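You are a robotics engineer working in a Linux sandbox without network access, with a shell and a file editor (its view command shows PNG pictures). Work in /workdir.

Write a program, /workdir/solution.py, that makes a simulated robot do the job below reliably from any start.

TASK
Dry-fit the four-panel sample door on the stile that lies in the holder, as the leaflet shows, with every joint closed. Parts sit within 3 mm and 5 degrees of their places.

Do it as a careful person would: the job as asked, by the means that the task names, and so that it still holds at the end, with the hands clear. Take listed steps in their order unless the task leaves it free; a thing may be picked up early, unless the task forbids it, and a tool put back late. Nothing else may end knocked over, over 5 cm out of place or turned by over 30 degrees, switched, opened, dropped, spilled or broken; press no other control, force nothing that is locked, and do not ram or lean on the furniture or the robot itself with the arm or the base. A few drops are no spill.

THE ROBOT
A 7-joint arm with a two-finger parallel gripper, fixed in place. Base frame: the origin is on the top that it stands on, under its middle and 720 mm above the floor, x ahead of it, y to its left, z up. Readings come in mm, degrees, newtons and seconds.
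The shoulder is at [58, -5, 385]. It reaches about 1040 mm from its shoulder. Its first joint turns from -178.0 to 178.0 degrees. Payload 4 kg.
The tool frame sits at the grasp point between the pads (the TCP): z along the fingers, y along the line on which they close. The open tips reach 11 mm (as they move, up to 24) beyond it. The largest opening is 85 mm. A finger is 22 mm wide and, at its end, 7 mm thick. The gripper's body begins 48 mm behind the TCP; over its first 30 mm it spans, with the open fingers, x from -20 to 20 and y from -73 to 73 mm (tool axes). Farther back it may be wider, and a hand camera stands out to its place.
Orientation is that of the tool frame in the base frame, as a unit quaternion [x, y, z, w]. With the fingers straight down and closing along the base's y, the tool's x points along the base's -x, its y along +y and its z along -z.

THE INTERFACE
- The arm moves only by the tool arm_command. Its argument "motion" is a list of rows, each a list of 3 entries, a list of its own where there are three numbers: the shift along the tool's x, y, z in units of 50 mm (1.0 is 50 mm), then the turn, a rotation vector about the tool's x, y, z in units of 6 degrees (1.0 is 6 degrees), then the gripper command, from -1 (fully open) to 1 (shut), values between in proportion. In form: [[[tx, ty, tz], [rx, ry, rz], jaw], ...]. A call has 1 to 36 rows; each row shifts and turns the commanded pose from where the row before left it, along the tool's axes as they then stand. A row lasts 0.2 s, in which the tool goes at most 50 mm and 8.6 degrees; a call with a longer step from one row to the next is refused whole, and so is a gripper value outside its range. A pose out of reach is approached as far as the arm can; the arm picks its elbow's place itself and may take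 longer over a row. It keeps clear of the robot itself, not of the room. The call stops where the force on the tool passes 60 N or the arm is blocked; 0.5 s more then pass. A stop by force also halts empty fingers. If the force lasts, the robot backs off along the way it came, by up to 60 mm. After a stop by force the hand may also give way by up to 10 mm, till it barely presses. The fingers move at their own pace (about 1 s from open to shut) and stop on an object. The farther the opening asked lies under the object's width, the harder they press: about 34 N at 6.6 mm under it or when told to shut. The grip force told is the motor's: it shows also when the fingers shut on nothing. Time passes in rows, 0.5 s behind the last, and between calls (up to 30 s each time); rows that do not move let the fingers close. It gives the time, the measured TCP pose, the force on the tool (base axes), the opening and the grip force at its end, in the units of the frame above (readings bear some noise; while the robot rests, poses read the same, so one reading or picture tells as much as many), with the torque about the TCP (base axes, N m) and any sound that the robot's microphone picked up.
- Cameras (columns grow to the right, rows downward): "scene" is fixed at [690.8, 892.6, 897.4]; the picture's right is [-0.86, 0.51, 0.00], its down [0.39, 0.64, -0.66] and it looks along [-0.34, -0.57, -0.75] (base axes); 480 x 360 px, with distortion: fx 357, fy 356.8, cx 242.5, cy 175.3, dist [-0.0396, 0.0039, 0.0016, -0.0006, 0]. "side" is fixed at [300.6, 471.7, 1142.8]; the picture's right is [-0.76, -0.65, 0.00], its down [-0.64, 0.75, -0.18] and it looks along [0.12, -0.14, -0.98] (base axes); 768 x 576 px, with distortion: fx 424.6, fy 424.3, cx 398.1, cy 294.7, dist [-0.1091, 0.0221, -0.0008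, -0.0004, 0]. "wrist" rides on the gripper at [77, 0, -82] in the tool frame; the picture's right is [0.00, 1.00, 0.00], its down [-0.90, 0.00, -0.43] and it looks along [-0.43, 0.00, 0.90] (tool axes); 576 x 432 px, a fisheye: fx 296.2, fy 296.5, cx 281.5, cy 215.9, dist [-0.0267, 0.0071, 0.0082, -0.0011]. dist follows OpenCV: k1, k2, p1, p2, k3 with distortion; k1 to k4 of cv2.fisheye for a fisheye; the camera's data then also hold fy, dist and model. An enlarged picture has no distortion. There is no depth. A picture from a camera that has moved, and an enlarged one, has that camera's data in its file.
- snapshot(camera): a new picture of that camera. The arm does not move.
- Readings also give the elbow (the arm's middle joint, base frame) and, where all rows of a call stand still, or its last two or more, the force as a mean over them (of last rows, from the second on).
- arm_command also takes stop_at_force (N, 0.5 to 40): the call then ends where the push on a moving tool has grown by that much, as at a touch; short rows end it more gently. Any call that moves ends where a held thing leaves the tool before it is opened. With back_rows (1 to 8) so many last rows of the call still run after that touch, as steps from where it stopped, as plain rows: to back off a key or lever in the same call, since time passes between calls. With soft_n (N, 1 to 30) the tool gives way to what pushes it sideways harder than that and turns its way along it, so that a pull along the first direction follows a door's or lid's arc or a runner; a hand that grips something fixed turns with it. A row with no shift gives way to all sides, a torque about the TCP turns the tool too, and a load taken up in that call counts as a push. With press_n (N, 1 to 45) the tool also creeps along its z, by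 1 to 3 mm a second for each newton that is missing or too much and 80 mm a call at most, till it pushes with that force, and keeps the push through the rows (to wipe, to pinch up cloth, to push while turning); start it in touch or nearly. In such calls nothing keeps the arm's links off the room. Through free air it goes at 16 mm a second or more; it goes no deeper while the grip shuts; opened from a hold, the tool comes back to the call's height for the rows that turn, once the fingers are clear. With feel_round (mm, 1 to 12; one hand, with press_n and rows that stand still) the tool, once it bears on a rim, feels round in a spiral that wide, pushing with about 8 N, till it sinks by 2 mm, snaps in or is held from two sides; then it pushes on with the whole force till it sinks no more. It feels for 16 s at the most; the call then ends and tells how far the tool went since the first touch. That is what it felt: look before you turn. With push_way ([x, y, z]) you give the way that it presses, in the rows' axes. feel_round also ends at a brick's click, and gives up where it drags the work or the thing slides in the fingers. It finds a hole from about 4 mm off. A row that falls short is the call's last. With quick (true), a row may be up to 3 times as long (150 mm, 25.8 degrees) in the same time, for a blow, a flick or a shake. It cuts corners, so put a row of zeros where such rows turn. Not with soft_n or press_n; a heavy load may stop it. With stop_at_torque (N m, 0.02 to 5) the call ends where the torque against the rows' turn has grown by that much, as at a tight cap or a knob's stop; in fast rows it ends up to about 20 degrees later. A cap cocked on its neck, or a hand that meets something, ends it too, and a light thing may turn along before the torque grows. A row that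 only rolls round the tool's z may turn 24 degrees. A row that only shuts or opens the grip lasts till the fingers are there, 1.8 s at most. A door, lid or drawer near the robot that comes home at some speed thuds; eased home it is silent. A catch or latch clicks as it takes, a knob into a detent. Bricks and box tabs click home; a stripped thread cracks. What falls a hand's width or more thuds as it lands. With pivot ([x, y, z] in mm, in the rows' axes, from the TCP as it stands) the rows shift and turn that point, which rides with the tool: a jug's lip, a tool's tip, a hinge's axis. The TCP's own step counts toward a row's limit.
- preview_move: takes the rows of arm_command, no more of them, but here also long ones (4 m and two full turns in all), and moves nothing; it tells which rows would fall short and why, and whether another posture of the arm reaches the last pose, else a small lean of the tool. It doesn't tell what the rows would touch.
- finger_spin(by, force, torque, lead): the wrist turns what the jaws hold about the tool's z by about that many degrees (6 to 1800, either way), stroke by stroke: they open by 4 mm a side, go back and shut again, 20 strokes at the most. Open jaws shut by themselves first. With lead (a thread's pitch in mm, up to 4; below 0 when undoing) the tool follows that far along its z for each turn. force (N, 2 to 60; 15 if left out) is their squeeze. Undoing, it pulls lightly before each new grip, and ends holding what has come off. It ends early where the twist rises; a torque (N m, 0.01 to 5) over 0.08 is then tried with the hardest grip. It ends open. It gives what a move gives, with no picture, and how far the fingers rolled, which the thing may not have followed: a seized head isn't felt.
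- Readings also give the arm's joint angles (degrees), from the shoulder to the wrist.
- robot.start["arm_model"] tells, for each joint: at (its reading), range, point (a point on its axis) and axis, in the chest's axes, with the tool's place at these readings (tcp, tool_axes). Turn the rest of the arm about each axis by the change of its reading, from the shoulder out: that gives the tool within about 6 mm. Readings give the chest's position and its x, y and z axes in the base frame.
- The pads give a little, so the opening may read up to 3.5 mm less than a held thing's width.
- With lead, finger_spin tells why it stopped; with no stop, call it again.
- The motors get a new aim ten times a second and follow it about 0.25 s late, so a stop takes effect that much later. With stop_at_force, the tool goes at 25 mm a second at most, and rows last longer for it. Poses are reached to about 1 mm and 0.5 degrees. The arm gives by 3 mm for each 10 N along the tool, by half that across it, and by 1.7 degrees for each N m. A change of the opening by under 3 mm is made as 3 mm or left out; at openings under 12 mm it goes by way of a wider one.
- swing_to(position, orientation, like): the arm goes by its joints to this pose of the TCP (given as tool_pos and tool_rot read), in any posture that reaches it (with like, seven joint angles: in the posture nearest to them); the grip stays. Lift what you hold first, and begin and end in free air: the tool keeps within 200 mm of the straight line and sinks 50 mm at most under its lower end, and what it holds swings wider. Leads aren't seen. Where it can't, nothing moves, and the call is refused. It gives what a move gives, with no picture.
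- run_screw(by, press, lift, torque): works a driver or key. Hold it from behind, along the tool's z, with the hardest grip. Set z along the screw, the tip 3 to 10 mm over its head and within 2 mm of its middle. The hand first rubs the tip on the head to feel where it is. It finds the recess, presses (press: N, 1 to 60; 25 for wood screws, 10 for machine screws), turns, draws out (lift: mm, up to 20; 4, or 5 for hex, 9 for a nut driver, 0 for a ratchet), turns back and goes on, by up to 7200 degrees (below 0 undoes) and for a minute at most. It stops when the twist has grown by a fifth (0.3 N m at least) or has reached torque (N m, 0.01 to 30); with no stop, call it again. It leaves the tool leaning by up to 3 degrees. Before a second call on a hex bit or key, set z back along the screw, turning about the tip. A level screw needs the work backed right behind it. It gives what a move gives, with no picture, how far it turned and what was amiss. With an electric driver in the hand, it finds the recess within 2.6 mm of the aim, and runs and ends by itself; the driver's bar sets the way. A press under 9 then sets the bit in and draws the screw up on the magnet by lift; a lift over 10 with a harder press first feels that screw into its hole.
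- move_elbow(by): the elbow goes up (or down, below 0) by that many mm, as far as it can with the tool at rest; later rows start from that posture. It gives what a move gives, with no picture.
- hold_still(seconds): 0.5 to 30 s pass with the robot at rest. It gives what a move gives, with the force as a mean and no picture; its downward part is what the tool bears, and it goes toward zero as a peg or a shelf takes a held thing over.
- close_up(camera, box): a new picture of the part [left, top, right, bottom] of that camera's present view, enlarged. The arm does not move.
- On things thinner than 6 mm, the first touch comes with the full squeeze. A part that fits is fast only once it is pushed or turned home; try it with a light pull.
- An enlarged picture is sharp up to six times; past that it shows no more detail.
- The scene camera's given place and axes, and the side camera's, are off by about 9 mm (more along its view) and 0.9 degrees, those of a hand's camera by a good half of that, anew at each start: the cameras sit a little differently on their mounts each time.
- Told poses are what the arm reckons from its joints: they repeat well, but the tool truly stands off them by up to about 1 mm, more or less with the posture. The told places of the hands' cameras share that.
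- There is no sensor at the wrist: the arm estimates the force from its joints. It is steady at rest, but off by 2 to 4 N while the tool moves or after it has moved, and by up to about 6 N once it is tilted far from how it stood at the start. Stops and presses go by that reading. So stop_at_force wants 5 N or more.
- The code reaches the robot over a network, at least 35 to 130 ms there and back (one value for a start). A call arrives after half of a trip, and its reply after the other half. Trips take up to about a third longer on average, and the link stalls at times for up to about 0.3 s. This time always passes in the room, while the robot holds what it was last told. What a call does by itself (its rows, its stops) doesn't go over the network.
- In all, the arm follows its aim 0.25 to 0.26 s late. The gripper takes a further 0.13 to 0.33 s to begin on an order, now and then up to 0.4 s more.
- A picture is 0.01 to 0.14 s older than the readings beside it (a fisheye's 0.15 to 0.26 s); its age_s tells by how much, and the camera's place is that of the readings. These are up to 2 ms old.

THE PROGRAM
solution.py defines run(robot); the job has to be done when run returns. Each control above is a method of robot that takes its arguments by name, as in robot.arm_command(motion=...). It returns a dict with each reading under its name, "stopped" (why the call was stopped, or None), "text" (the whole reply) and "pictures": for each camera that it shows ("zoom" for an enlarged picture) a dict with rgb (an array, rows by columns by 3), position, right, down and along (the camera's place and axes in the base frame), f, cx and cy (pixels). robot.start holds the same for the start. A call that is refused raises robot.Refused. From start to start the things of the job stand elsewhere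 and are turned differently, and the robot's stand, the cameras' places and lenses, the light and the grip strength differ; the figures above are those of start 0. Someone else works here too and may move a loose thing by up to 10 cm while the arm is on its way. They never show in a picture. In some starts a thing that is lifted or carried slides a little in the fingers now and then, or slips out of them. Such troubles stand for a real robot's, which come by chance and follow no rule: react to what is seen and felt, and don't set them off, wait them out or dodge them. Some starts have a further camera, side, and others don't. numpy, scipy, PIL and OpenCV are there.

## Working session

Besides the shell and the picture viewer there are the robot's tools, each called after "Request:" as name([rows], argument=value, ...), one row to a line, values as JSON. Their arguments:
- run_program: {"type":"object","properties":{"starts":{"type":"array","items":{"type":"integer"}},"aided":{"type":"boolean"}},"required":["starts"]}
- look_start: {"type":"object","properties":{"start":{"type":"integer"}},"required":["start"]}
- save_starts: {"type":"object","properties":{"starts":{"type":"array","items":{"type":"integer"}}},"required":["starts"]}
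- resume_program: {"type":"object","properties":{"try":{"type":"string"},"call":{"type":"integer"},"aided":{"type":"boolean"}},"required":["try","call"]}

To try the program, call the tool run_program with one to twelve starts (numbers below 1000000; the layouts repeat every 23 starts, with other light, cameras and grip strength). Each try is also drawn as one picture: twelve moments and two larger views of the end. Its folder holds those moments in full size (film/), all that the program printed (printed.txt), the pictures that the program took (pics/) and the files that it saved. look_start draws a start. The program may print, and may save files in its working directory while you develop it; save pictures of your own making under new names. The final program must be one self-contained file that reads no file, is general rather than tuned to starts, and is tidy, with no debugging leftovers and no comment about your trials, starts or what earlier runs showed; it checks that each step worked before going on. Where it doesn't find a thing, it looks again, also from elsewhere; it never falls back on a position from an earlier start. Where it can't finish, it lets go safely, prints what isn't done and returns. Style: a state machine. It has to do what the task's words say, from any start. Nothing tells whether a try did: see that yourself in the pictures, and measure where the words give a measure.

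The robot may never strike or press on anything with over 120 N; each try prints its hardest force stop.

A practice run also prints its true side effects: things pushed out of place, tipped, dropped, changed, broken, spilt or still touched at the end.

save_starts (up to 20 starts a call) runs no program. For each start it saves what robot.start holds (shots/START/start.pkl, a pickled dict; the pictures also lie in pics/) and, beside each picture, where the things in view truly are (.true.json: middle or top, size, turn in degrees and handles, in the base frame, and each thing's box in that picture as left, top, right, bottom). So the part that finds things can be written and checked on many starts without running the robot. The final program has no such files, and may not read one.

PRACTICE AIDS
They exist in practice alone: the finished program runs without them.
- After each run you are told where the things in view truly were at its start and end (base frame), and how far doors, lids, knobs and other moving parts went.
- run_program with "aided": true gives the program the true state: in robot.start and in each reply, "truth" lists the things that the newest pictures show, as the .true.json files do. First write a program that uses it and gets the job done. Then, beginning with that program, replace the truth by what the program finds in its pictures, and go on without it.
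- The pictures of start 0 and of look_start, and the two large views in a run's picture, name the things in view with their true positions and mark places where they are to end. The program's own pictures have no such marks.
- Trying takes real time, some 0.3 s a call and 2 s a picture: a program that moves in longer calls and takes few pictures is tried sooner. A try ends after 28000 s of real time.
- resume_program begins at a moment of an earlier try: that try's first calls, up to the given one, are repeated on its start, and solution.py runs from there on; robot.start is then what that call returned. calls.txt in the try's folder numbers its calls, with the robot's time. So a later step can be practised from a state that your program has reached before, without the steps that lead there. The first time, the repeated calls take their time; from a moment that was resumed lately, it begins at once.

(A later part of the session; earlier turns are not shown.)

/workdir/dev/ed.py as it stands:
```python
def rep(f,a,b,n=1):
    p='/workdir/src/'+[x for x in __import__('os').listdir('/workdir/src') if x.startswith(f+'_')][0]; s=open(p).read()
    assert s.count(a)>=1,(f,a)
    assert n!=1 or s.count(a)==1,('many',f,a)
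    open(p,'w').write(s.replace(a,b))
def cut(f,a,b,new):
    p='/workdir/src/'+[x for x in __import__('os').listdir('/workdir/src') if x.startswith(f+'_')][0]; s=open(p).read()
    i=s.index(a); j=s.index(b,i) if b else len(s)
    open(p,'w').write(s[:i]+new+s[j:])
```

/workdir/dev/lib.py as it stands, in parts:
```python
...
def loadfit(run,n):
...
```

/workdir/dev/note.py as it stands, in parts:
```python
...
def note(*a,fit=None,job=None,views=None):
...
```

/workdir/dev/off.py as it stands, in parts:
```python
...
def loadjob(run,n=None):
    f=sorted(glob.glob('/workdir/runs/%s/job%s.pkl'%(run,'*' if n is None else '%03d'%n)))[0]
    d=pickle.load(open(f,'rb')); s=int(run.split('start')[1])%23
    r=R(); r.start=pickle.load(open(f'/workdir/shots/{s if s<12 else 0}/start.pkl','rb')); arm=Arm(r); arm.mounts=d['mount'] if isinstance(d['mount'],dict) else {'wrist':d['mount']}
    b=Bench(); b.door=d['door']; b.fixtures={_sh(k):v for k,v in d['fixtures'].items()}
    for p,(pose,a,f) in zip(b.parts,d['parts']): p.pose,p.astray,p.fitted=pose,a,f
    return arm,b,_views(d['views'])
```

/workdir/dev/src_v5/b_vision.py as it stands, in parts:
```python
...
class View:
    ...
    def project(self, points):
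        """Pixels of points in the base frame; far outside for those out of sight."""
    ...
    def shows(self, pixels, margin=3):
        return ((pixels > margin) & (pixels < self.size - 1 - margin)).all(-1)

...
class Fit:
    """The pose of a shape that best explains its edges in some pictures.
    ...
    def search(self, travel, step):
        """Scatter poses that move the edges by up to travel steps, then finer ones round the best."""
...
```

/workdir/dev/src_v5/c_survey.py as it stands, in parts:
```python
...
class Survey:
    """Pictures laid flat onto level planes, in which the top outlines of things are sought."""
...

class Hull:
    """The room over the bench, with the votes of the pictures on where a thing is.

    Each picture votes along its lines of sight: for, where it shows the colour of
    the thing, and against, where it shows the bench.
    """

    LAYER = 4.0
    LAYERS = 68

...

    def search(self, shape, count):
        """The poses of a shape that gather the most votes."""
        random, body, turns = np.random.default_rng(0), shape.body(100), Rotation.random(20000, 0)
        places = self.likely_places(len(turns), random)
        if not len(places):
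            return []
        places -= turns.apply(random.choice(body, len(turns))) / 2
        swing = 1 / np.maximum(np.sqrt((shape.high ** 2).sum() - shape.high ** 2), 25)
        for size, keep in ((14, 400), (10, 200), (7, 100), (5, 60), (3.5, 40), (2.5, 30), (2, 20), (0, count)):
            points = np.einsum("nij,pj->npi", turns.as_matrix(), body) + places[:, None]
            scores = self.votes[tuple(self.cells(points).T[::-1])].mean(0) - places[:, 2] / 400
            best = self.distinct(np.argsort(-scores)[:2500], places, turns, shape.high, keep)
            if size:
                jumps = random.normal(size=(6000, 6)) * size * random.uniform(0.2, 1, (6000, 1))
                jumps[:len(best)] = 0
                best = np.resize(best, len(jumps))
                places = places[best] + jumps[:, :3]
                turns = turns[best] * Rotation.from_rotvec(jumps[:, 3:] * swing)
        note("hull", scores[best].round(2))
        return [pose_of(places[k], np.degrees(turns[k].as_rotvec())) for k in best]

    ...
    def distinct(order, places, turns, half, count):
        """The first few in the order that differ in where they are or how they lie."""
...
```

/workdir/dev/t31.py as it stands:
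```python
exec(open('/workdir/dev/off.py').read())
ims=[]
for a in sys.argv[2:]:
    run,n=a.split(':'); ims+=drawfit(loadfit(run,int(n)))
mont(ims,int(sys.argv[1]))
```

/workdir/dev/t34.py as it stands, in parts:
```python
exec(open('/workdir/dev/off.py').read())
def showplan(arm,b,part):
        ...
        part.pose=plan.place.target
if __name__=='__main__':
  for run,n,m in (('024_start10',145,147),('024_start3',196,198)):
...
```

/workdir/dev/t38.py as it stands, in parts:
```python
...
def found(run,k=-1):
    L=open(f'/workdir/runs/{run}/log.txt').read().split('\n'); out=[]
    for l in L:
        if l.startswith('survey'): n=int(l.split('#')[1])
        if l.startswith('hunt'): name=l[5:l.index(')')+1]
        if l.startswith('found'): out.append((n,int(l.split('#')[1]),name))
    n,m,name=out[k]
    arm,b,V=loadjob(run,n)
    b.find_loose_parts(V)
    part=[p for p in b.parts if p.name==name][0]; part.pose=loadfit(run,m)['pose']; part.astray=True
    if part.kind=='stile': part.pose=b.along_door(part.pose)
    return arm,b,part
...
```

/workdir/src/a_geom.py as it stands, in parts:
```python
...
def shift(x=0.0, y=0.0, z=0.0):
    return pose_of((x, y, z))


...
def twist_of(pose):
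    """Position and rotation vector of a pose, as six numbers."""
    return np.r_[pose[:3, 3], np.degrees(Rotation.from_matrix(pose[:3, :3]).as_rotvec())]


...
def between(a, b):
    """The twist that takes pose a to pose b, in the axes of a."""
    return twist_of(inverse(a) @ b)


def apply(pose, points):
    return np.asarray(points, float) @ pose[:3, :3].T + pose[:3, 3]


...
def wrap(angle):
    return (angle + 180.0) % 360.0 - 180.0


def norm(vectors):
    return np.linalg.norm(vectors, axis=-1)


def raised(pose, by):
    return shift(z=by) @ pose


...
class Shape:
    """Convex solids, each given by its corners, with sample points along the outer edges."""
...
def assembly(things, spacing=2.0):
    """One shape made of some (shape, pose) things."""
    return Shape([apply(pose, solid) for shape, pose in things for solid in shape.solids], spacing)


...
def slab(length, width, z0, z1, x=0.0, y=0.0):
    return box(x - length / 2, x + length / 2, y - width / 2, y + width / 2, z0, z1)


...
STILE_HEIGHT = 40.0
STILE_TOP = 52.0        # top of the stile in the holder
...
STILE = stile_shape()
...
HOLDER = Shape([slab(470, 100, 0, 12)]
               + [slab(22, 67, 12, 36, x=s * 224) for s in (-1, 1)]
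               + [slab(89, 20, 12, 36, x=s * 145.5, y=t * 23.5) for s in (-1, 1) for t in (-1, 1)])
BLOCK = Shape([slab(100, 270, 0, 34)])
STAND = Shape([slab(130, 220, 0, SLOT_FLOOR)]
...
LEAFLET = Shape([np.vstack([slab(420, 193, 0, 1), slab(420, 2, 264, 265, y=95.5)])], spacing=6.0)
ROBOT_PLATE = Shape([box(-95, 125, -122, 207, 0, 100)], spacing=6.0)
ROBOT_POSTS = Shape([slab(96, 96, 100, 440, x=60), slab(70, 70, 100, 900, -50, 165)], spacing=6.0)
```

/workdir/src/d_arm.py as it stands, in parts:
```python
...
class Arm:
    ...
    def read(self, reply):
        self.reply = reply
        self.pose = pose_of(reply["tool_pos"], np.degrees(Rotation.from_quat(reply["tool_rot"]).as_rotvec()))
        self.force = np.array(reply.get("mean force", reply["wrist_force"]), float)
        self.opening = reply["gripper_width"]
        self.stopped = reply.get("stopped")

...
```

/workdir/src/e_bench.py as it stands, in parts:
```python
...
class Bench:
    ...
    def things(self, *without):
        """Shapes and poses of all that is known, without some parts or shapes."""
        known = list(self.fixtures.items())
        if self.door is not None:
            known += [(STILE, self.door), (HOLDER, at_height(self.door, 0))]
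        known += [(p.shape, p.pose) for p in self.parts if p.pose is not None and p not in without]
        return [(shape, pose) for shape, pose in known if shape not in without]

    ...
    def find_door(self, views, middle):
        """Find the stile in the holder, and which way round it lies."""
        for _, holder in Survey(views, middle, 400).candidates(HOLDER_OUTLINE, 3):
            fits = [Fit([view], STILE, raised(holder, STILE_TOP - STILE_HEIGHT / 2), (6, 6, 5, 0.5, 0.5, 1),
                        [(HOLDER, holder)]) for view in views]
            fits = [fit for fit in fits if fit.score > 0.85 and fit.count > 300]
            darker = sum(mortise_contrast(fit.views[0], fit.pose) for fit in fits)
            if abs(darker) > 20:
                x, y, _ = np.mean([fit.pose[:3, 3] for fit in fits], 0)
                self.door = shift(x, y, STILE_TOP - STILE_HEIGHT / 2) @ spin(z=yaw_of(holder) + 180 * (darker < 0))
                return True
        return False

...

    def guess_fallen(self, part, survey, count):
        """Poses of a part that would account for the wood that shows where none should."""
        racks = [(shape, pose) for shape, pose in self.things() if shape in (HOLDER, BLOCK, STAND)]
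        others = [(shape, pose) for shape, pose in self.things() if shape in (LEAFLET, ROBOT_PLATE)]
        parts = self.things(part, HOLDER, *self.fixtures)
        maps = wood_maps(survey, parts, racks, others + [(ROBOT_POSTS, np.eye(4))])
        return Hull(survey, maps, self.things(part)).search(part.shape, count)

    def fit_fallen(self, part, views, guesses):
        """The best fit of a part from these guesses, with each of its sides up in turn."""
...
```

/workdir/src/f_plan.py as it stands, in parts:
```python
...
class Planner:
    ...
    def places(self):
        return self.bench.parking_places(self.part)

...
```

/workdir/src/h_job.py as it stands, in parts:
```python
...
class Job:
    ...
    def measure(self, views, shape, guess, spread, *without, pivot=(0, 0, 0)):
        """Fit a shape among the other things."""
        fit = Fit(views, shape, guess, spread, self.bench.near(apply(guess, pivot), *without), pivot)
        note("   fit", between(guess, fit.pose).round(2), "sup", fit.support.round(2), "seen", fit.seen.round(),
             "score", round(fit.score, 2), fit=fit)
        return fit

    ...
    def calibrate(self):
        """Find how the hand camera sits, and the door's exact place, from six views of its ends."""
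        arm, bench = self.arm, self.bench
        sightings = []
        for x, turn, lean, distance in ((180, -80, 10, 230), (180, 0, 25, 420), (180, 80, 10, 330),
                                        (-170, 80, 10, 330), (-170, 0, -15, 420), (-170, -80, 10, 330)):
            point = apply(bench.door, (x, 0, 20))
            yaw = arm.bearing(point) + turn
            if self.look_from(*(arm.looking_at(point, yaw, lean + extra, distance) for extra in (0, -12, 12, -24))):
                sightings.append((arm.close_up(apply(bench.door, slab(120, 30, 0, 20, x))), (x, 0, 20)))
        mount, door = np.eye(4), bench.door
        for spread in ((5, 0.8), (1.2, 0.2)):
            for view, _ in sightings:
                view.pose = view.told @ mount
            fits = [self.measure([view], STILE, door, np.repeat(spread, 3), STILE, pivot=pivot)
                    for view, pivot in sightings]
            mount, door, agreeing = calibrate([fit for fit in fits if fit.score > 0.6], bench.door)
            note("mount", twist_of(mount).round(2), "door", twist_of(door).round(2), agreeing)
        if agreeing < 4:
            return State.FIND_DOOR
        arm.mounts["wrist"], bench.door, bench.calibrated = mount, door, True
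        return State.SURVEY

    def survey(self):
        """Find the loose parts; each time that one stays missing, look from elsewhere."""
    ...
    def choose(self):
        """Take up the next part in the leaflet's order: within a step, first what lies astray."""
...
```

View /tmp/a.png

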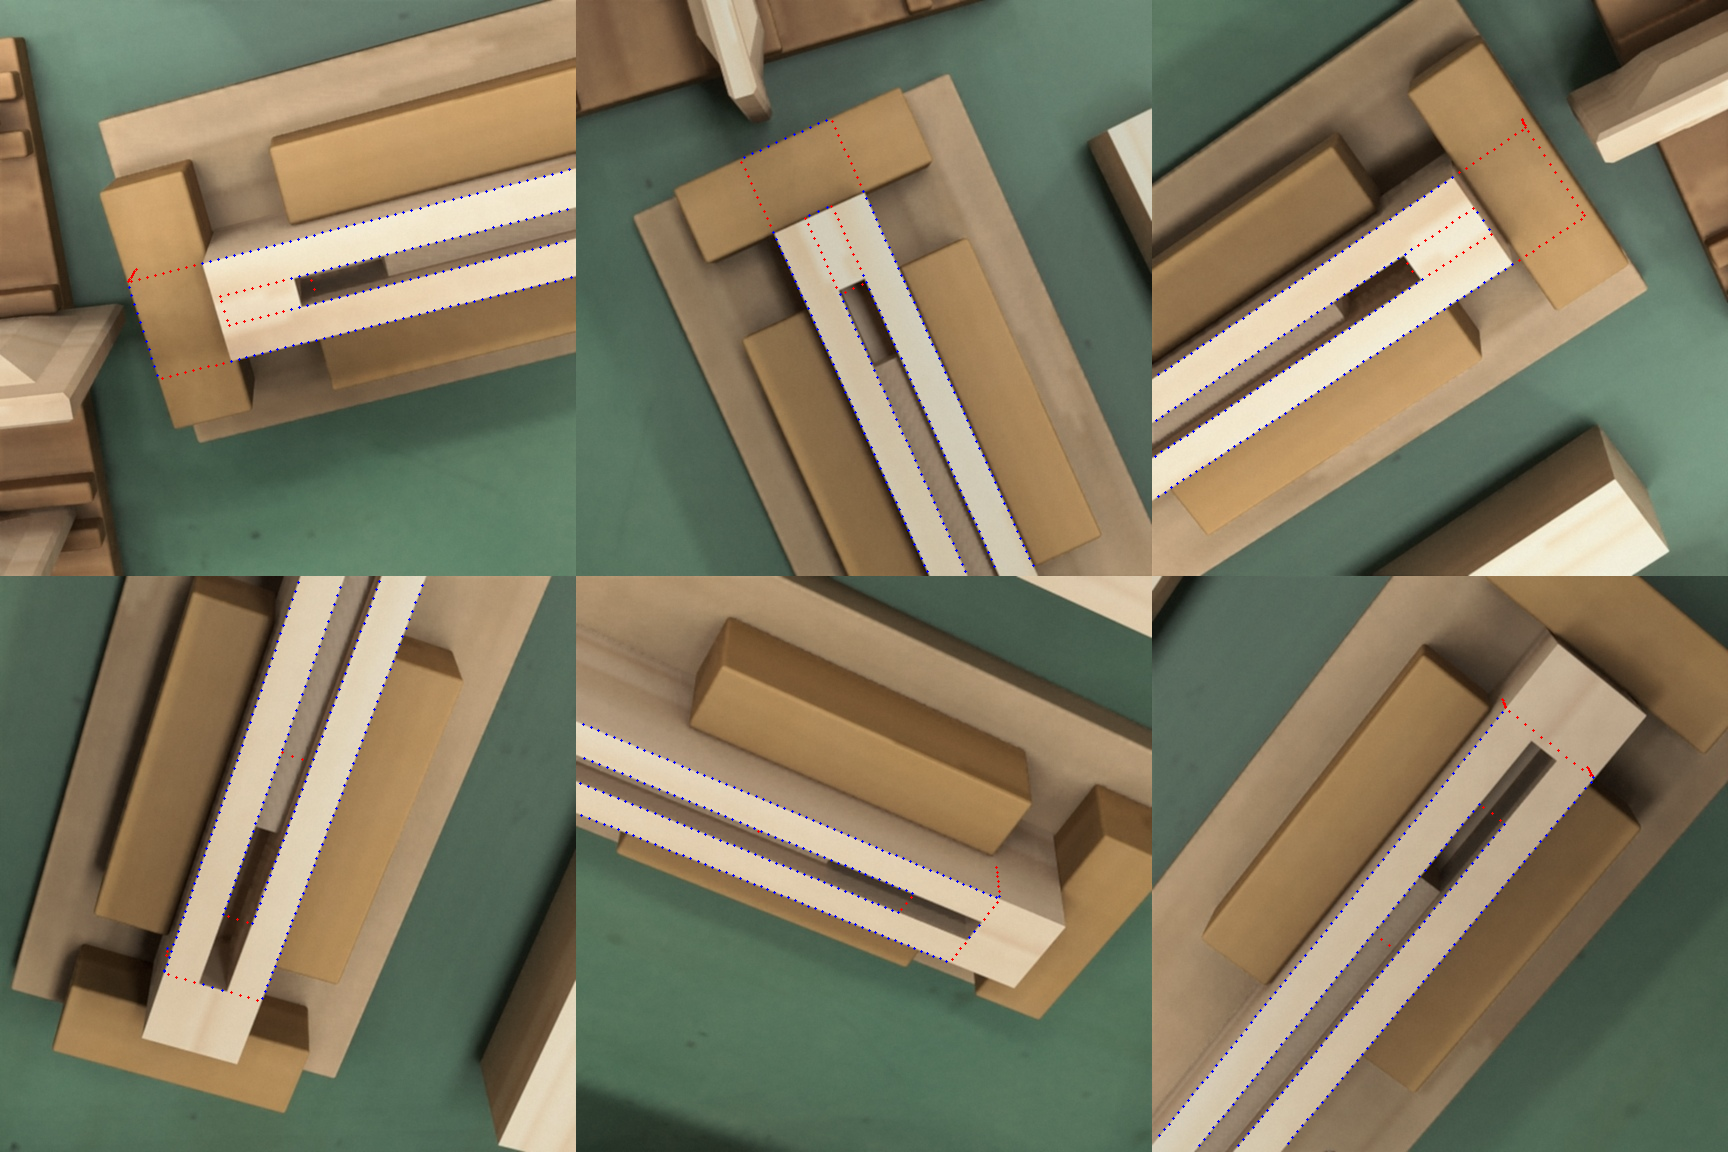

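```bash
cd /workdir && cat dev/lib.py | head -50; cat > /tmp/t.py <<'EOF'
exec(open('/workdir/dev/off.py').read())
HS=assembly([(STILE,np.eye(4)),(HOLDER,shift(z=-32))])
for run in sorted(glob.glob('/workdir/runs/02[478]_start*')):
    run=os.path.basename(run); out=[]
    for n in range(1,7):
        d=loadfit(run,n)
        f=Fit(d['views'],HS,d['guess'],np.repeat((5,.8),3),[],pivot=(180 if n<4 else -170,0,20))
        out.append('%5.1f %4.1f %.2f %.2f|'%(*between(d['pose'],f.pose)[:2],f.score,f.support[0]))
    print(run,*out)
EOF
sed -i '1s/^/import os\n/' /tmp/t.py; python3 /tmp/t.py
```

```text
import sys,json,glob,os,time,pickle
import numpy as np, cv2
from PIL import Image
np.set_printoptions(precision=2,suppress=True,linewidth=170)
for f in sorted(glob.glob('/workdir/src/[a-z]_*.py')): exec(compile(open(f).read(),f,'exec'),globals())
def load(path):
    path=path.replace('.png','')
    d=json.load(open(path+'.json')); d['rgb']=np.array(Image.open(path+'.png').convert('RGB')); return d
def draw(view,items,name=None,scale=1):
    im=cv2.resize(view.rgb.astype(np.uint8),None,fx=scale,fy=scale,interpolation=cv2.INTER_CUBIC)
    for k,(shape,pose) in enumerate(items):
        p=Probe(view,shape,pose,[o for j,o in enumerate(items) if j!=k],4)
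        if not len(p.index): continue
        off,w=p.match(np.zeros(6),1.0)
        for uv,ww in zip(p.pixels,w):
            cv2.circle(im,tuple(np.rint((uv+.5)*scale-.5).astype(int)),1,(0,0,255) if ww>0.2 else (255,0,0),-1)
    if name: Image.fromarray(im).save(name)
    return im
def mont(ims,cols,name='/tmp/a.png'):
    h=max(m.shape[0] for m in ims);w=max(m.shape[1] for m in ims)
    W=np.zeros((h*((len(ims)+cols-1)//cols),w*cols,3),np.uint8)
    for i,m in enumerate(ims): W[(i//cols)*h:(i//cols)*h+m.shape[0],(i%cols)*w:(i%cols)*w+m.shape[1]]=m
    Image.fromarray(W).save(name)
def lines(view,shape,pose,others=()):
    p=Probe(view,shape,pose,others,9); off,w=p.match(np.zeros(6),4.0)
    for l in np.unique(shape.lines[p.index]):
        m=(shape.lines[p.index]==l)&(w>0.25)
        if m.sum()<2: continue
        P=shape.points[p.index][m]; t=shape.tangents[p.index][m][0]; s=p.slopes[m,:3].mean(0)
        print('  pt',P.mean(0),'t',t.argmax(),'n',m.sum(),'px %.2f'%np.median(off[m]),'slope',s,'mm',np.where(np.abs(s)>0.4*np.abs(s).max(),np.median(off[m])/np.where(np.abs(s)>1e-6,s,1),np.nan),'w %.2f'%w[m].mean())
def note(*a): print(*a)
def _sh(s): return eval(s) if isinstance(s,str) else Shape(s,spacing=6.0)
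def loadfit(run,n):
    d=pickle.load(open(glob.glob('/workdir/runs/%s*/fit%03d.pkl'%(run,n))[0],'rb'))
    vs=[]
    for x in d['views']:
        v=View.__new__(View); v.__dict__.update(x); v.rgb=cv2.imdecode(x['jpg'],1).astype(np.float32); v.blurred={}; v.unblocked=None
        v.blockers=[(_sh(s),p,m) for s,p,m in x['blockers']]; vs.append(v)
    d['views']=vs; d['shape']=_sh(d['shape']); d['others']=[(_sh(s),p) for s,p in d['others']]
    B=d['basis']; d['spread']=np.diag(B).copy()
    K=np.degrees(B[:3,3:])/np.maximum(d['spread'][3:],1e-9); d['pivot']=np.array([K[2,1],K[0,2],K[1,0]])
    return d
def refit(d,**k):
    a=dict(views=d['views'],shape=d['shape'],guess=d['guess'],spread=d['spread'],others=d['others'],pivot=d['pivot']); a.update(k); return Fit(**a)
def drawfit(d,pose=None):
    ims=[]
    for view in d['views']:
        im=view.rgb.astype(np.uint8).copy()
        p=Probe(view,d['shape'],d['pose'] if pose is None else pose,d['others'],4)
        if len(p.index):
024_start10  -0.2 -0.4 0.94 0.99|  -0.1  0.2 1.00 0.99|  -0.1  0.9 0.86 0.94|   0.1 -0.1 0.89 0.79|   0.8 -0.9 0.81 0.90|   0.2  0.1 0.89 0.84|
024_start11  -0.2 -0.1 0.94 1.00|  -0.1  0.2 1.00 1.00|  -0.3  0.1 0.88 0.94|   0.3 -0.2 0.95 0.84|   0.6 -1.0 0.87 0.93|   0.3 -0.3 0.91 0.88|
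024_start3  -0.1 -0.1 0.98 0.99|  -0.3  0.3 1.00 0.99|  -0.2  0.0 0.87 0.97|   0.1 -0.6 0.91 0.82|   2.5 -3.5 0.85 0.72|   0.8  0.5 0.82 0.82|
024_start6  -0.4 -0.8 0.96 0.97|  -0.1 -0.0 0.99 0.96|  -0.2 -0.5 0.86 0.95|   0.1 -0.4 0.91 0.82|   0.1  1.1 0.84 0.94|   0.4  0.3 0.89 0.84|
024_start7  -0.2 -0.6 0.96 0.97|   0.0 -0.0 0.88 0.99|   0.2  0.8 0.83 0.97|   0.6 -0.1 0.87 0.84|   0.5 -4.2 0.86 0.90|   0.4 -0.2 0.96 0.83|
024_start8  -0.2 -0.5 0.96 0.99|  -0.1  0.1 0.99 0.97|  -0.3 -0.4 0.88 0.96|   0.1 -0.3 0.92 0.84|  -0.5  0.9 0.91 0.85|  -0.5 -1.0 0.91 0.91|
024_start9  -0.3 -0.2 0.99 0.97|  -0.3  0.4 1.00 0.98|  -0.2  0.1 0.90 0.95|   1.3  0.4 0.90 0.98|   0.7 -1.0 0.88 0.94|  -0.1 -0.8 0.92 0.95|
027_start24  -0.4 -0.2 0.97 0.97|  -0.2  0.2 1.00 1.00|  -0.3 -0.1 0.83 0.91|   0.2 -0.4 0.91 0.84|   0.5 -0.2 0.87 0.94|   0.4  0.2 0.91 0.90|
027_start25  -0.2 -0.1 0.95 0.99|  -0.3  0.2 0.89 0.98|  -0.1  0.1 0.85 0.89|  -0.9  0.5 0.85 0.81|   0.3 -3.0 0.84 0.89|   0.5 -0.2 0.91 0.85|
027_start27  -0.2 -0.5 0.97 0.99|   0.0  0.0 0.99 0.96|   0.0  0.5 0.91 0.98|  -0.5 -0.1 0.92 0.86|   0.5 -0.4 0.77 0.93|   0.3  0.4 0.90 0.86|
027_start28  -0.3 -0.5 0.95 1.00|  -0.1 -0.2 0.91 0.96|   0.2  0.5 0.84 0.91|   1.1 -0.6 0.94 0.93|   0.4 -1.4 0.84 0.77|   0.6 -0.2 0.95 0.87|
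028_start24  -0.4 -0.2 0.97 0.94|  -0.2  0.2 1.00 1.00|  -0.3 -0.1 0.85 0.93|  12.1 -0.4 0.93 0.84|   0.6 -0.3 0.87 0.94|   0.4  0.1 0.89 0.85|
028_start25  -0.1 -0.0 0.90 0.98|  -0.1  0.4 0.90 0.89|  -0.2  0.2 0.83 0.82|   1.1 -0.4 0.91 0.93|   0.6 -4.0 0.83 0.89|  -0.2  0.1 0.97 0.98|
028_start27  -0.3 -0.8 0.97 0.99|  -0.2  0.2 0.99 0.94|  -0.0  0.5 0.91 0.97|  -0.1 -0.2 0.91 0.82|   0.3 -0.1 0.78 0.93|   0.4  0.4 0.88 0.86|
028_start29 -19.4 -1.0 0.97 0.98|   0.1  0.0 1.00 1.00| -23.1  0.7 0.83 0.94|   0.3 -0.1 0.89 0.83|   0.8 -0.8 0.80 0.91|   2.6  0.2 0.69 0.49|
```

```bash
cd /workdir && for r in runs/02[4578]_start*; do grep -E "#(7|8|9|10|11|12)$" $r/log.txt | sed 's/.*sup \[\([0-9.]*\).*score \([0-9.]*\).*/\1\/\2/' | tr '\n' ' '; echo; done | sort | head -8; cat > /tmp/e5.py <<'EOF'
exec(open('/workdir/dev/ed.py').read())
rep('a','''BLOCK = Shape(''','''STILE_IN_HOLDER = assembly([(STILE, np.eye(4)), (HOLDER, shift(z=STILE_HEIGHT / 2 - STILE_TOP))])
BLOCK = Shape(''')
rep('e','''            fits = [Fit([view], STILE, raised(holder, STILE_TOP - STILE_HEIGHT / 2), (6, 6, 5, 0.5, 0.5, 1),
                        [(HOLDER, holder)]) for view in views]
''','''            stile = raised(holder, STILE_TOP - STILE_HEIGHT / 2)
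            fits = [Fit([view], STILE_IN_HOLDER, stile, (6, 6, 5, 0.5, 0.5, 1)) for view in views]
            fits = [Fit(fit.views, STILE, fit.pose, (1.5, 1.5, 1.5, 0.3, 0.3, 0.3), [(HOLDER, holder)]) for fit in fits]
''')
cut('h','        mount, door = np.eye(4), bench.door','        if agreeing < 4:','''        guesses = [Fit([view], STILE_IN_HOLDER, bench.door, (5, 5, 5, 0.8, 0.8, 0.8), pivot=pivot).pose
                   for view, pivot in sightings]
        for spread in ((2, 0.6), (1.2, 0.2)):
            fits = [self.measure([view], STILE, guess, np.repeat(spread, 3), STILE, pivot=pivot)
                    for (view, pivot), guess in zip(sightings, guesses)]
            mount, door, agreeing = calibrate([fit for fit in fits if min(fit.score, fit.support[0]) > 0.7], bench.door)
            note("mount", twist_of(mount).round(2), "door", twist_of(door).round(2), agreeing)
            guesses = [door] * len(sightings)
            for view, _ in sightings:
                view.pose = view.told @ mount
''')
EOF
python3 /tmp/e5.py; sed -n 179,200p runs/028_start25/log.txt | cut -c1-170 | sed 's/  */ /g'; grep "^hunt\|^hull" runs/028_start25/log.txt | tail -22 | cut -c1-100
```

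```text
0.69/0.8 0.9/0.83 0.28/0.79 0.18/0.92 0.15/0.9 0.03/0.93 
0.97/0.99 1./1.0 0.91/0.99 1./1.0 1./1.0 0.97/1.0 
0.98/0.99 1./1.0 0.97/1.0 1./1.0 1./1.0 1./1.0 
0.99/1.0 1./1.0 0.93/0.99 1./1.0 1./1.0 1./1.0 
0.99/1.0 1./1.0 0.94/0.99 1./1.0 1./1.0 1./1.0 
0.99/1.0 1./1.0 0.99/1.0 1./1.0 1./0.93 1./1.0 
1./1.0 1./1.0 0.92/0.99 1./1.0 1./1.0 0.91/0.99 
1./1.0 1./1.0 0.92/0.99 1./1.0 1./1.0 0.97/1.0 
INDUCE lock rail (step 2) 1
== RECOVER lock rail (step 2) 419.4 [-61.3, 32.8, 1.5, 109.1, 11.1, 64.2, 16.7]
== SURVEY lock rail (step 2) 427.0 [-61.9, 21.0, 0.5, 99.5, 10.5, 85.2, 20.2]
swing [ -27.99 2.11 0. 114.32 25.49 78.06 -124.84] [-37.8, 2.7, -10.0, 113.8, 25.9, 78.4, -124.9] None [-0.03 -0.45 0.17 -0.15 0.15 -0.2 ]
swing [ 0.96 2.6 0. 109.24 19.33 76.08 -116.08] [-5.5, 2.9, -6.4, 108.9, 19.5, 76.3, -116.3] None [-0.02 -0.08 -0.59 -0.22 -0.06 0.11]
swing [ 3.68 2.5 0. 105.62 0.02 59.88 -0.11] [-7.6, 2.9, -11.7, 105.3, 0.9, 60.0, -1.0] None [-0.47 -0.32 -0.06 -0.16 -0.06 0.11]
survey #44
place [(0.9, array([0.97, 0.76])), (0.9, array([0.97, 0.76])), (0.58, array([0.55, 0.72])), (0.74, array([0.86, 0.36]))]
slots [[0.17, 0.11, 0.92]]
place [(0.81, array([0.88, 0.79])), (0.82, array([0.88, 0.8 ])), (0.82, array([0.89, 0.8 ])), (0.78, array([0.66, 0.8 ]))]
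slots [[0.89, 0.42, 0.94, 0.61], [0.42, 0.9, 0.46, 0.96], [0.89, 0.42, 0.94, 0.61], [0.42, 0.9, 0.46, 0.96]]
place [(0.86, array([0.5 , 0.87])), (0.84, array([0.5 , 0.85])), (0.38, array([0.56, 0.31]))]
place [(0.93, array([0.79, 0.94])), (0.92, array([0.79, 0.94])), (0.62, array([0.51, 0.6 ]))]
place [(0.96, array([0.96, 0.96])), (0.95, array([0.95, 0.95]))]
[('wide rail (step 2)', [-54.4, -218.6, 104.0, -0.2, -0.2, 52.8]), ('lock rail (step 2)', None), ('short panel (step 3)', [684.4, 149.7, 47.5, 0.1, -0.2, 61.1]), ('long p
== HUNT lock rail (step 2) 455.6 [7.7, 26.9, -16.5, 74.1, 8.8, 68.2, -6.4]
hull [2.46]
swing [ -21.68 5.38 0. 113.6 16.82 70.5 -124.97] [-16.7, 5.4, 5.6, 113.7, 16.6, 70.4, -124.2] None [ 0.18 0.01 0.11 0.08 0.16 -0.06]
swing [-49.61 7.82 0. 107.56 -0. 67.62 -0.06] [-46.5, 7.8, 3.5, 107.6, -0.4, 67.7, 0.4] None [ 0.07 -0.34 0.32 -0.05 -0.13 0.27]
swing [-77.75 5.29 0. 113.7 -16.81 70.51 125.04] [-70.4, 5.2, 7.9, 113.8, -17.1, 71.0, 125.7] None [-0.06 -0.01 0.14 0.21 -0.27 0.11]
hunt lock rail (step 2) [ 240. -211. 88. -148. -99. -22.] #45
hull [4.87 4.83 4.81]
hull [2.64 2.62 2.61]
hull [1.9]
hunt lock rail (step 2) [ 251. -219.   88. -130.  -94.  -33.] #49
hull [3.82 3.79 3.78]
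hull [2.55]
hunt top stile (step 6) [ 356. -158.   20.    8.  -20. -132.] #51
hull [4.73 4.71 4.7 ]
hull [1.89]
hunt lock rail (step 2) [ 239. -194.   74.   85. -131.   29.] #53
hull [4.06 4.03 4.02]
hull [2.41]
hunt lock rail (step 2) [ 240. -212.   71.    6.   -8. -112.] #55
hull [4.74 4.73 4.71]
hull [0.8]
hunt lock rail (step 2) [ 243. -195.   69.  -28.   27.   54.] #57
hull [2.59 2.58 2.58]
hull [1.95]
hunt lock rail (step 2) [ 252. -214.   80.  -52.  141.   47.] #59
hull [3.89 3.88 3.88]
hull [1.96]
hunt lock rail (step 2) [ 237. -196.   77.   84. -137.   29.] #61
hull [4.07 4.05 4.05]
```

```bash
cd /workdir && cat dev/t22.py; python3 dev/t22.py 028_start25 45 2
```

```text
exec(open('/workdir/dev/off.py').read())
arm,b,V=loadjob(sys.argv[1],int(sys.argv[2]))
mont([v.rgb.astype(np.uint8) for v in V],int(sys.argv[3]) if len(sys.argv)>3 else 4)
```

View /tmp/a.png

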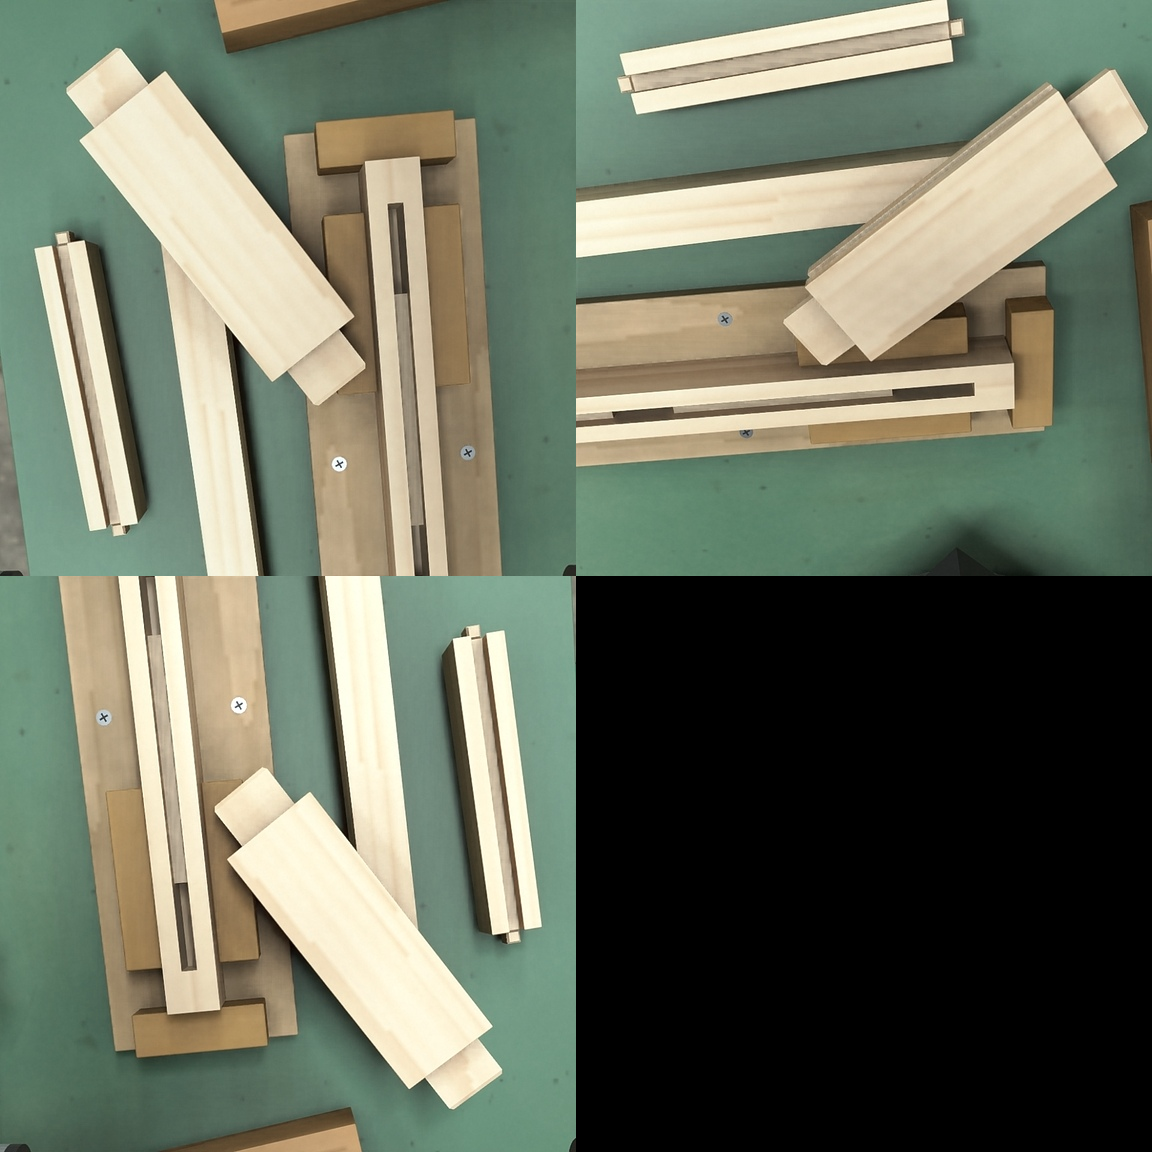

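```bash
cd /workdir && python3 dev/t31.py 2 028_start27:77; sed -n 330,345p runs/028_start27/log.txt | cut -c1-150 | sed 's/  */ /g'; sed -n 98,130p runs/028_start27/log.txt | grep -v swing | cut -c1-150 | sed 's/  */ /g' | head -20
```

```text
found [253.6 624.5 27.1 -67.6 79.8 -73.6] 0.8084406826634505 [0.77 0.83 0.85 0.87 0.8 0.84] #77
== CHOOSE short panel (step 3) 738.5 [78.6, 54.6, -3.4, 35.7, 5.9, 90.5, 83.5]
== APPROACH short panel (step 3) 738.5 [78.6, 54.6, -3.4, 35.7, 5.9, 90.5, 83.5]
== SURVEY short panel (step 3) 738.5 [78.6, 54.6, -3.4, 35.7, 5.9, 90.5, 83.5]
swing [-4.96 3.91 0. 98.55 -0.02 85.54 -0.14] [-2.4, 3.7, 3.3, 98.7, -0.4, 85.5, 0.6] None [-0.26 0.85 -0.08 0.23 0.07 0.17]
swing [28.45 4.75 0. 99.76 0.01 73.48 -0.15] [25.4, 5.1, -3.5, 99.5, 0.6, 73.7, -0.7] None [ 0.08 -0.6 0.42 -0.22 -0.17 -0.09]
survey #78
place [(1.0, array([1., 1.])), (1.0, array([1., 1.])), (1.0, array([1., 1.])), (1.0, array([1., 1.]))]
place [(0.72, array([0.8, 0.7])), (0.64, array([0.73, 0.61])), (0.72, array([0.8, 0.7])), (0.73, array([0.8, 0.7]))]
slots [[0.42, 0.57, 0.21, 0.92], [0.91, 0.39, 0.24, 0.33], [0.42, 0.57, 0.21, 0.92]]
place [(0.91, array([0.89, 0.92])), (0.91, array([0.87, 0.92])), (0.68, array([0.3 , 0.72]))]
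place [(1.0, array([0.98, 1. ])), (1.0, array([0.98, 1. ])), (0.38, array([0.51, 0.36])), (0.93, array([0.66, 0.95]))]
place [(0.99, array([0.94, 1. ])), (0.98, array([0.93, 1. ])), (0.89, array([0.52, 0.94]))]
[('short panel (step 3)', None), ('long panel (step 3)', [177.2, 650.9, 46.0, 0.2, 0.2, 81.7]), ('short muntin (step 4)', [447.9, 426.3, 13.8, 0.2, 0.
== HUNT short panel (step 3) 761.7 [51.0, 33.1, -11.7, 63.1, 7.1, 72.0, -4.5]
hull [1.97]
plan 13.5 [ -0. -13. 39. -101. -101. -42.] 0 40.0 open 64.0 aside 0 short 0 seat [265. 450. 122. 0. -0. 90.] tilts 44.776679524600944 44.9993
 fit [-0.66 0.91 -1.47 -0.27 -0.02 0.09] sup [0.99 0.91 0.92 0.93 0.99 0.92] seen [75. 42. 25. 27. 36. 36.] score 0.97 #24
== GRASP narrow rail (step 2) 267.4 [-83.4, 54.9, -2.7, 113.7, -57.5, 48.2, -15.3]
 fit [ 0.48 -0.37 -0.04 -0.07 0.07 -0.05] sup [0.92 0.91 0.92 0.92 0.86 0.9 ] seen [68. 40. 24. 26. 35. 28.] score 0.94 #25
opening 40.0 force [-2.49 0.02 1.16] off [ 0.04 -0.13 0.73 -0.04 -0.21 0.11]
 fit [ 0.23 -0.84 0.4 0.05 -0.12 0. ] sup [0.77 0.61 0.58 0.63 0.7 0.59] seen [23. 44. 40. 30. 16. 25.] score 0.71 #26
 fit [ 0.24 -10.84 0.38 0.05 -0.12 0. ] sup [0.77 0.61 0.58 0.63 0.7 0.59] seen [23. 44. 40. 30. 16. 25.] score 0.71 #27
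 fit [ 0.23 -9.13 0.21 -6.95 -0.11 0.02] sup [0.77 0.61 0.58 0.63 0.7 0.59] seen [23. 44. 40. 30. 16. 25.] score 0.71 #28
 fit [ 0.24 -0.61 1.09 7.05 -0.13 -0.01] sup [0.77 0.61 0.58 0.63 0.7 0.59] seen [23. 44. 40. 30. 16. 25.] score 0.71 #29
 fit [-0.17 2.33 -0.67 1.82 -0.09 -0.18] sup [0.12 0.57 0.6 0.54 0.08 0.3 ] seen [18. 44. 40. 32. 13. 26.] score 0.45 #30
 fit [ 1.06 8.96 -1.37 6. 0. 0.2 ] sup [0.11 0.35 0.18 0.34 0.08 0.27] seen [44. 33. 15. 19. 25. 18.] score 0.28 #31
 fit [ 0.17 -10.39 -0.39 -2.92 0.04 -0.08] sup [0.14 0.31 0.19 0.3 0.12 0.26] seen [34. 29. 15. 17. 21. 18.] score 0.3 #32
 fit [-0.65 -5. 1.79 -6.71 0.16 0.71] sup [0.19 0.49 0.65 0.54 0.2 0.29] seen [20. 43. 32. 29. 14. 27.] score 0.4 #33
 fit [ 0.86 -2.75 -1.43 -0.14 0.04 0.12] sup [0.06 0.38 0.36 0.48 0.05 0.15] seen [59. 24. 25. 18. 30. 20.] score 0.12 #34
== RECOVER narrow rail (step 2) 274.6 [-84.4, 66.3, -4.3, 109.6, -61.6, 43.6, -7.9]
== SURVEY narrow rail (step 2) 284.9 [-79.2, 23.8, 2.9, 107.1, -44.0, 75.5, -46.1]
survey #35
place [(0.93, array([0.96, 0.87])), (0.93, array([0.97, 0.87])), (0.71, array([0.85, 0.43])), (0.84, array([0.87, 0.73]))]
slots [[0.72, 0.15, 0.97], [0.92, 0.18, 0.78]]
place [(0.78, array([0.93, 0.76])), (0.79, array([0.93, 0.77])), (0.79, array([0.92, 0.77])), (0.78, array([0.92, 0.76]))]
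```

View /tmp/a.png

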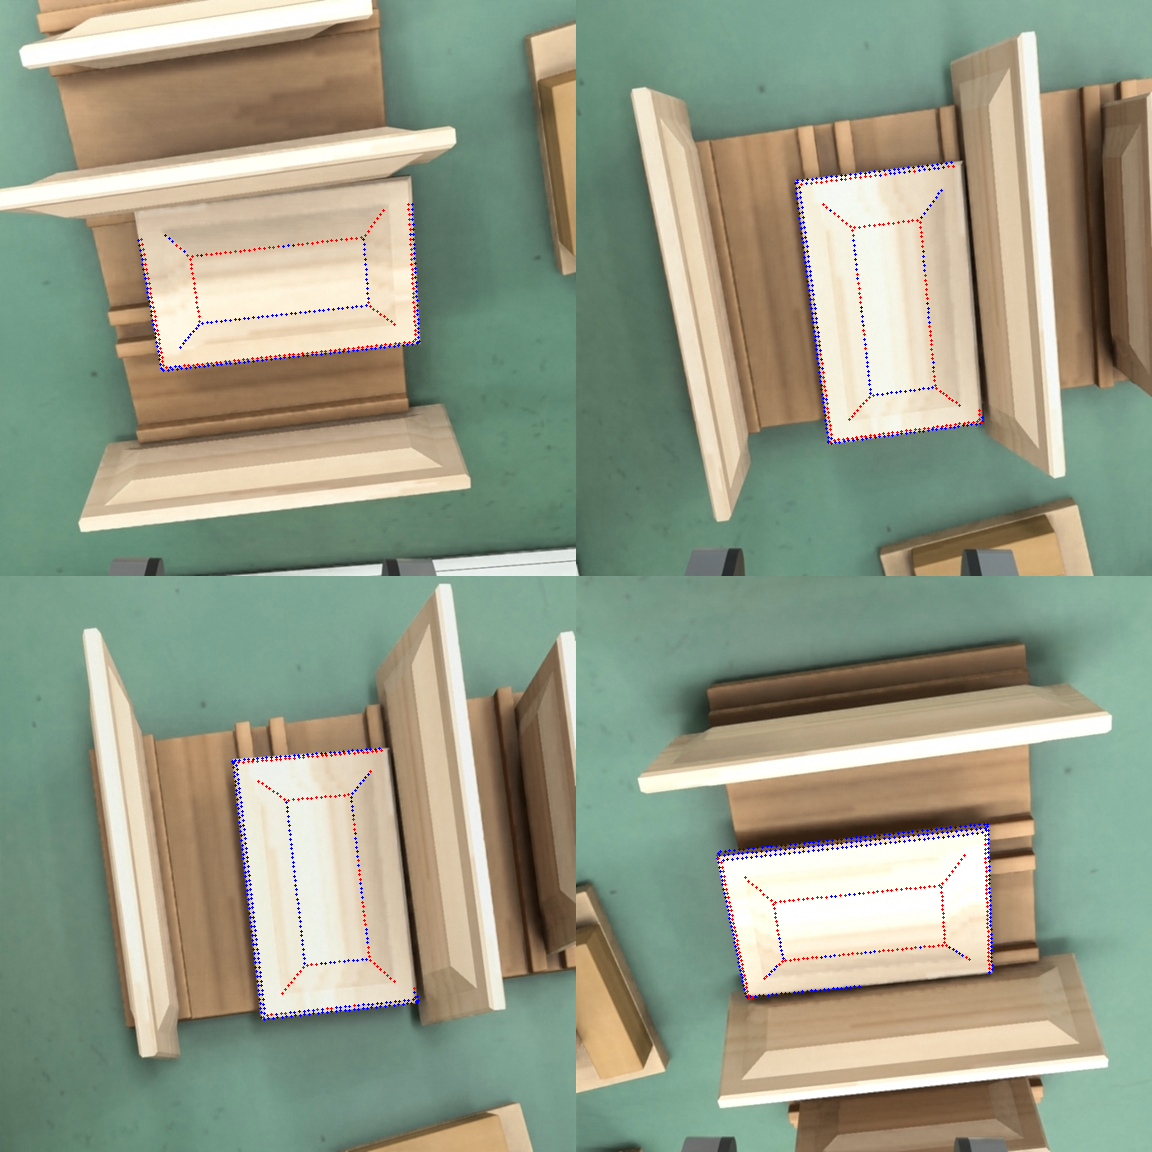

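```bash
cd /workdir && cat > /tmp/e6.py <<'EOF'
exec(open('/workdir/dev/ed.py').read())
rep('c','''class Hull:
''','''class Contours:
    """The edges in a picture, as the distance from each pixel to the nearest one that runs in each direction."""

    BINS = 12

    def __init__(self, view):
        self.view = view
        smooth = cv2.GaussianBlur(view.rgb, (0, 0), 1.2)
        edges = cv2.Canny(smooth.astype(np.uint8), 14, 30, L2gradient=True) > 0
        gx, gy = (cv2.Sobel(smooth, cv2.CV_32F, *axis) for axis in ((1, 0), (0, 1)))
        doubled = np.degrees(np.arctan2(-2 * (gx * gy).sum(2), (gy * gy - gx * gx).sum(2)))
        self.distances = np.stack([
            cv2.distanceTransform((~edges | (np.abs(wrap(doubled - angle)) > 32)).astype(np.uint8), cv2.DIST_L2, 3)
            for angle in np.arange(self.BINS) * 360 / self.BINS])

    def agreement(self, shape, places, turns, slack):
        """For many poses of a shape, the share of its outline that has such an edge within about the slack."""
        view, some = self.view, slice(None, None, len(shape.points) // 90)
        local, axes = shape.points[some], turns.as_matrix().transpose(0, 2, 1)
        eyes = turns.inv().apply(view.pose[:3, 3] - places)
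        fronts = (np.einsum("pfj,npj->npf", shape.faces[some], eyes[:, None] - local, optimize=True) > 0).sum(2)
        pixels = view.project(local @ axes + places[:, None])
        along = view.project((local + shape.tangents[some]) @ axes + places[:, None]) - pixels
        bins = np.rint(np.arctan2(along[..., 1], along[..., 0]) * self.BINS / np.pi).astype(int) % self.BINS
        columns, rows = np.moveaxis(np.clip(pixels, 0, view.size - 1).astype(int), -1, 0)
        misses = self.distances[bins, rows, columns] * norm(eyes)[:, None] / view.focal[0]
        found = np.where(view.shows(pixels), np.exp(-misses / slack), 0.3)
        weights = np.choose(fronts, (0, 1, 0.3))
        return (found * weights).sum(1) / weights.sum(1)


class Hull:
''')
rep('c','''    def search(self, shape, count):
        """The poses of a shape that gather the most votes."""''','''    def search(self, shape, count, contours=()):
        """The poses of a shape that gather the most votes, and whose outlines lie on the contours."""''')
rep('c','''            best = self.distinct(''','''            for picture in contours:
                scores += len(self.survey.views) / len(contours) * picture.agreement(shape, places, turns, 2 + size / 2)
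            best = self.distinct(''')
rep('e','''    def guess_fallen(self, part, survey, count):
        """Poses of a part that would account for the wood that shows where none should."""''','''    def guess_fallen(self, part, survey, count, close_ups=(), searched=()):
        """Poses of a part that would account for the wood that shows where none should."""''')
rep('e','''        return Hull(survey, maps, self.things(part)).search(part.shape, count)''','''        hull = Hull(survey, maps, self.things(part) + [(COLUMN, shift(*place[:2])) for place in searched])
        return hull.search(part.shape, count, [Contours(view) for view in close_ups])''')
rep('a','''ROBOT_PLATE = Shape''','''COLUMN = Shape([slab(130, 130, 0, 270)], spacing=30.0)
ROBOT_PLATE = Shape''')
EOF
python3 /tmp/e6.py; cat > dev/t39.py <<'EOF'
# hunt benchmark
exec(open('/workdir/dev/off.py').read())
def hunts(run):
    out=[]
    for l in open(f'/workdir/runs/{run}/log.txt'):
        if l.startswith('survey'): n=int(l.split('#')[1])
        if l.startswith('hunt'): out.append((run,n,int(l.split('#')[1]),l[5:l.index(')')+1],np.array(l[l.index('[')+1:l.index(']')].split(),float)))
    return out
def one(run,n,m,name,g,modes=(0,1)):
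    arm,b,SV=loadjob(run,n); arm,b,V=loadjob(run,m); part=[p for p in b.parts if p.name==name][0]
    s=Survey(V+SV,g[:3],450); out=[]
    for mode in modes:
        t=time.time(); G=b.guess_fallen(part,s,3,V if mode else ()); t=time.time()-t
        if not G or not V: out.append('none'); continue
        f=b.fit_fallen(part,V,G); out.append('%s d %.0f sc %.2f/%.2f t %.0f'%(f.pose[:3,3].round(),norm(G[0][:3,3]-f.pose[:3,3]),f.score,f.support.min(),t))
    print(run,m,name[:12],*out,flush=True)
if __name__=='__main__':
    for a in sys.argv[1:]:
        run,ks=a.split(':'); H=hunts(run)
        for k in ks.split(','): one(*H[int(k)])
EOF
python3 dev/t39.py 028_start25:2,3 028_start27:0,1 028_start29:0 027_start28:0,1 027_start27:0 > /tmp/o1 2>&1 & python3 dev/t39.py 024_start3:0,1 024_start10:0 027_start24:0,1 027_start25:0 025_start4:0 > /tmp/o2 2>&1; wait; cat /tmp/o1 /tmp/o2
```

```text
028_start25 45 lock rail (s [ 235. -220.   90.] d 10 sc 0.24/0.14 t 2 [ 236. -257.   52.] d 0 sc 0.90/0.82 t 9
028_start25 47 lock rail (s [ 248. -217.   91.] d 10 sc 0.21/0.10 t 2 [ 236. -257.   52.] d 2 sc 0.89/0.83 t 10
028_start27 18 narrow rail  [141. 237.  13.] d 8 sc 0.97/0.91 t 1 [141. 237.  13.] d 1 sc 0.97/0.91 t 8
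028_start27 73 long panel ( [255. 622.  96.] d 10 sc 0.35/0.13 t 2 [303. 632.  46.] d 2 sc 0.85/0.81 t 10
028_start29 18 narrow rail  [456. 357.  29.] d 6 sc 0.89/0.72 t 2 [456. 357.  29.] d 2 sc 0.89/0.71 t 12
027_start28 18 narrow rail  [  33. -131.   63.] d 17 sc 0.33/0.09 t 1 [  26. -140.   50.] d 20 sc 0.36/0.12 t 7
027_start28 20 narrow rail  [ -23. -182.   85.] d 0 sc 0.00/0.00 t 2 [382.   3.  58.] d 30 sc 0.56/0.12 t 9
027_start27 18 narrow rail  [337. 213.  20.] d 2 sc 0.95/0.87 t 2 [337. 213.  20.] d 2 sc 0.95/0.87 t 9
024_start3 124 short muntin [414. 386.  15.] d 3 sc 0.95/0.82 t 2 [414. 386.  15.] d 2 sc 0.95/0.82 t 12
024_start3 197 top stile (s [333. 273.  18.] d 5 sc 0.99/0.97 t 2 [333. 273.  18.] d 3 sc 0.99/0.97 t 10
024_start10 146 top stile (s [391. 316.  12.] d 10 sc 0.98/0.89 t 1 [391. 316.  12.] d 6 sc 0.98/0.89 t 10
027_start24 18 narrow rail  [271. -73. 103.] d 18 sc 0.92/0.89 t 1 [271. -73. 103.] d 1 sc 0.92/0.89 t 8
027_start24 35 lock rail (s [349. 160.  25.] d 7 sc 0.95/0.76 t 1 [349. 160.  25.] d 6 sc 0.95/0.75 t 10
027_start25 18 narrow rail  [ 161. -292.   12.] d 9 sc 0.95/0.94 t 1 [ 161. -292.   12.] d 5 sc 0.95/0.94 t 8
025_start4 77 short muntin [431. 368.  13.] d 7 sc 0.90/0.88 t 2 [431. 368.  13.] d 2 sc 0.90/0.88 t 11
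```

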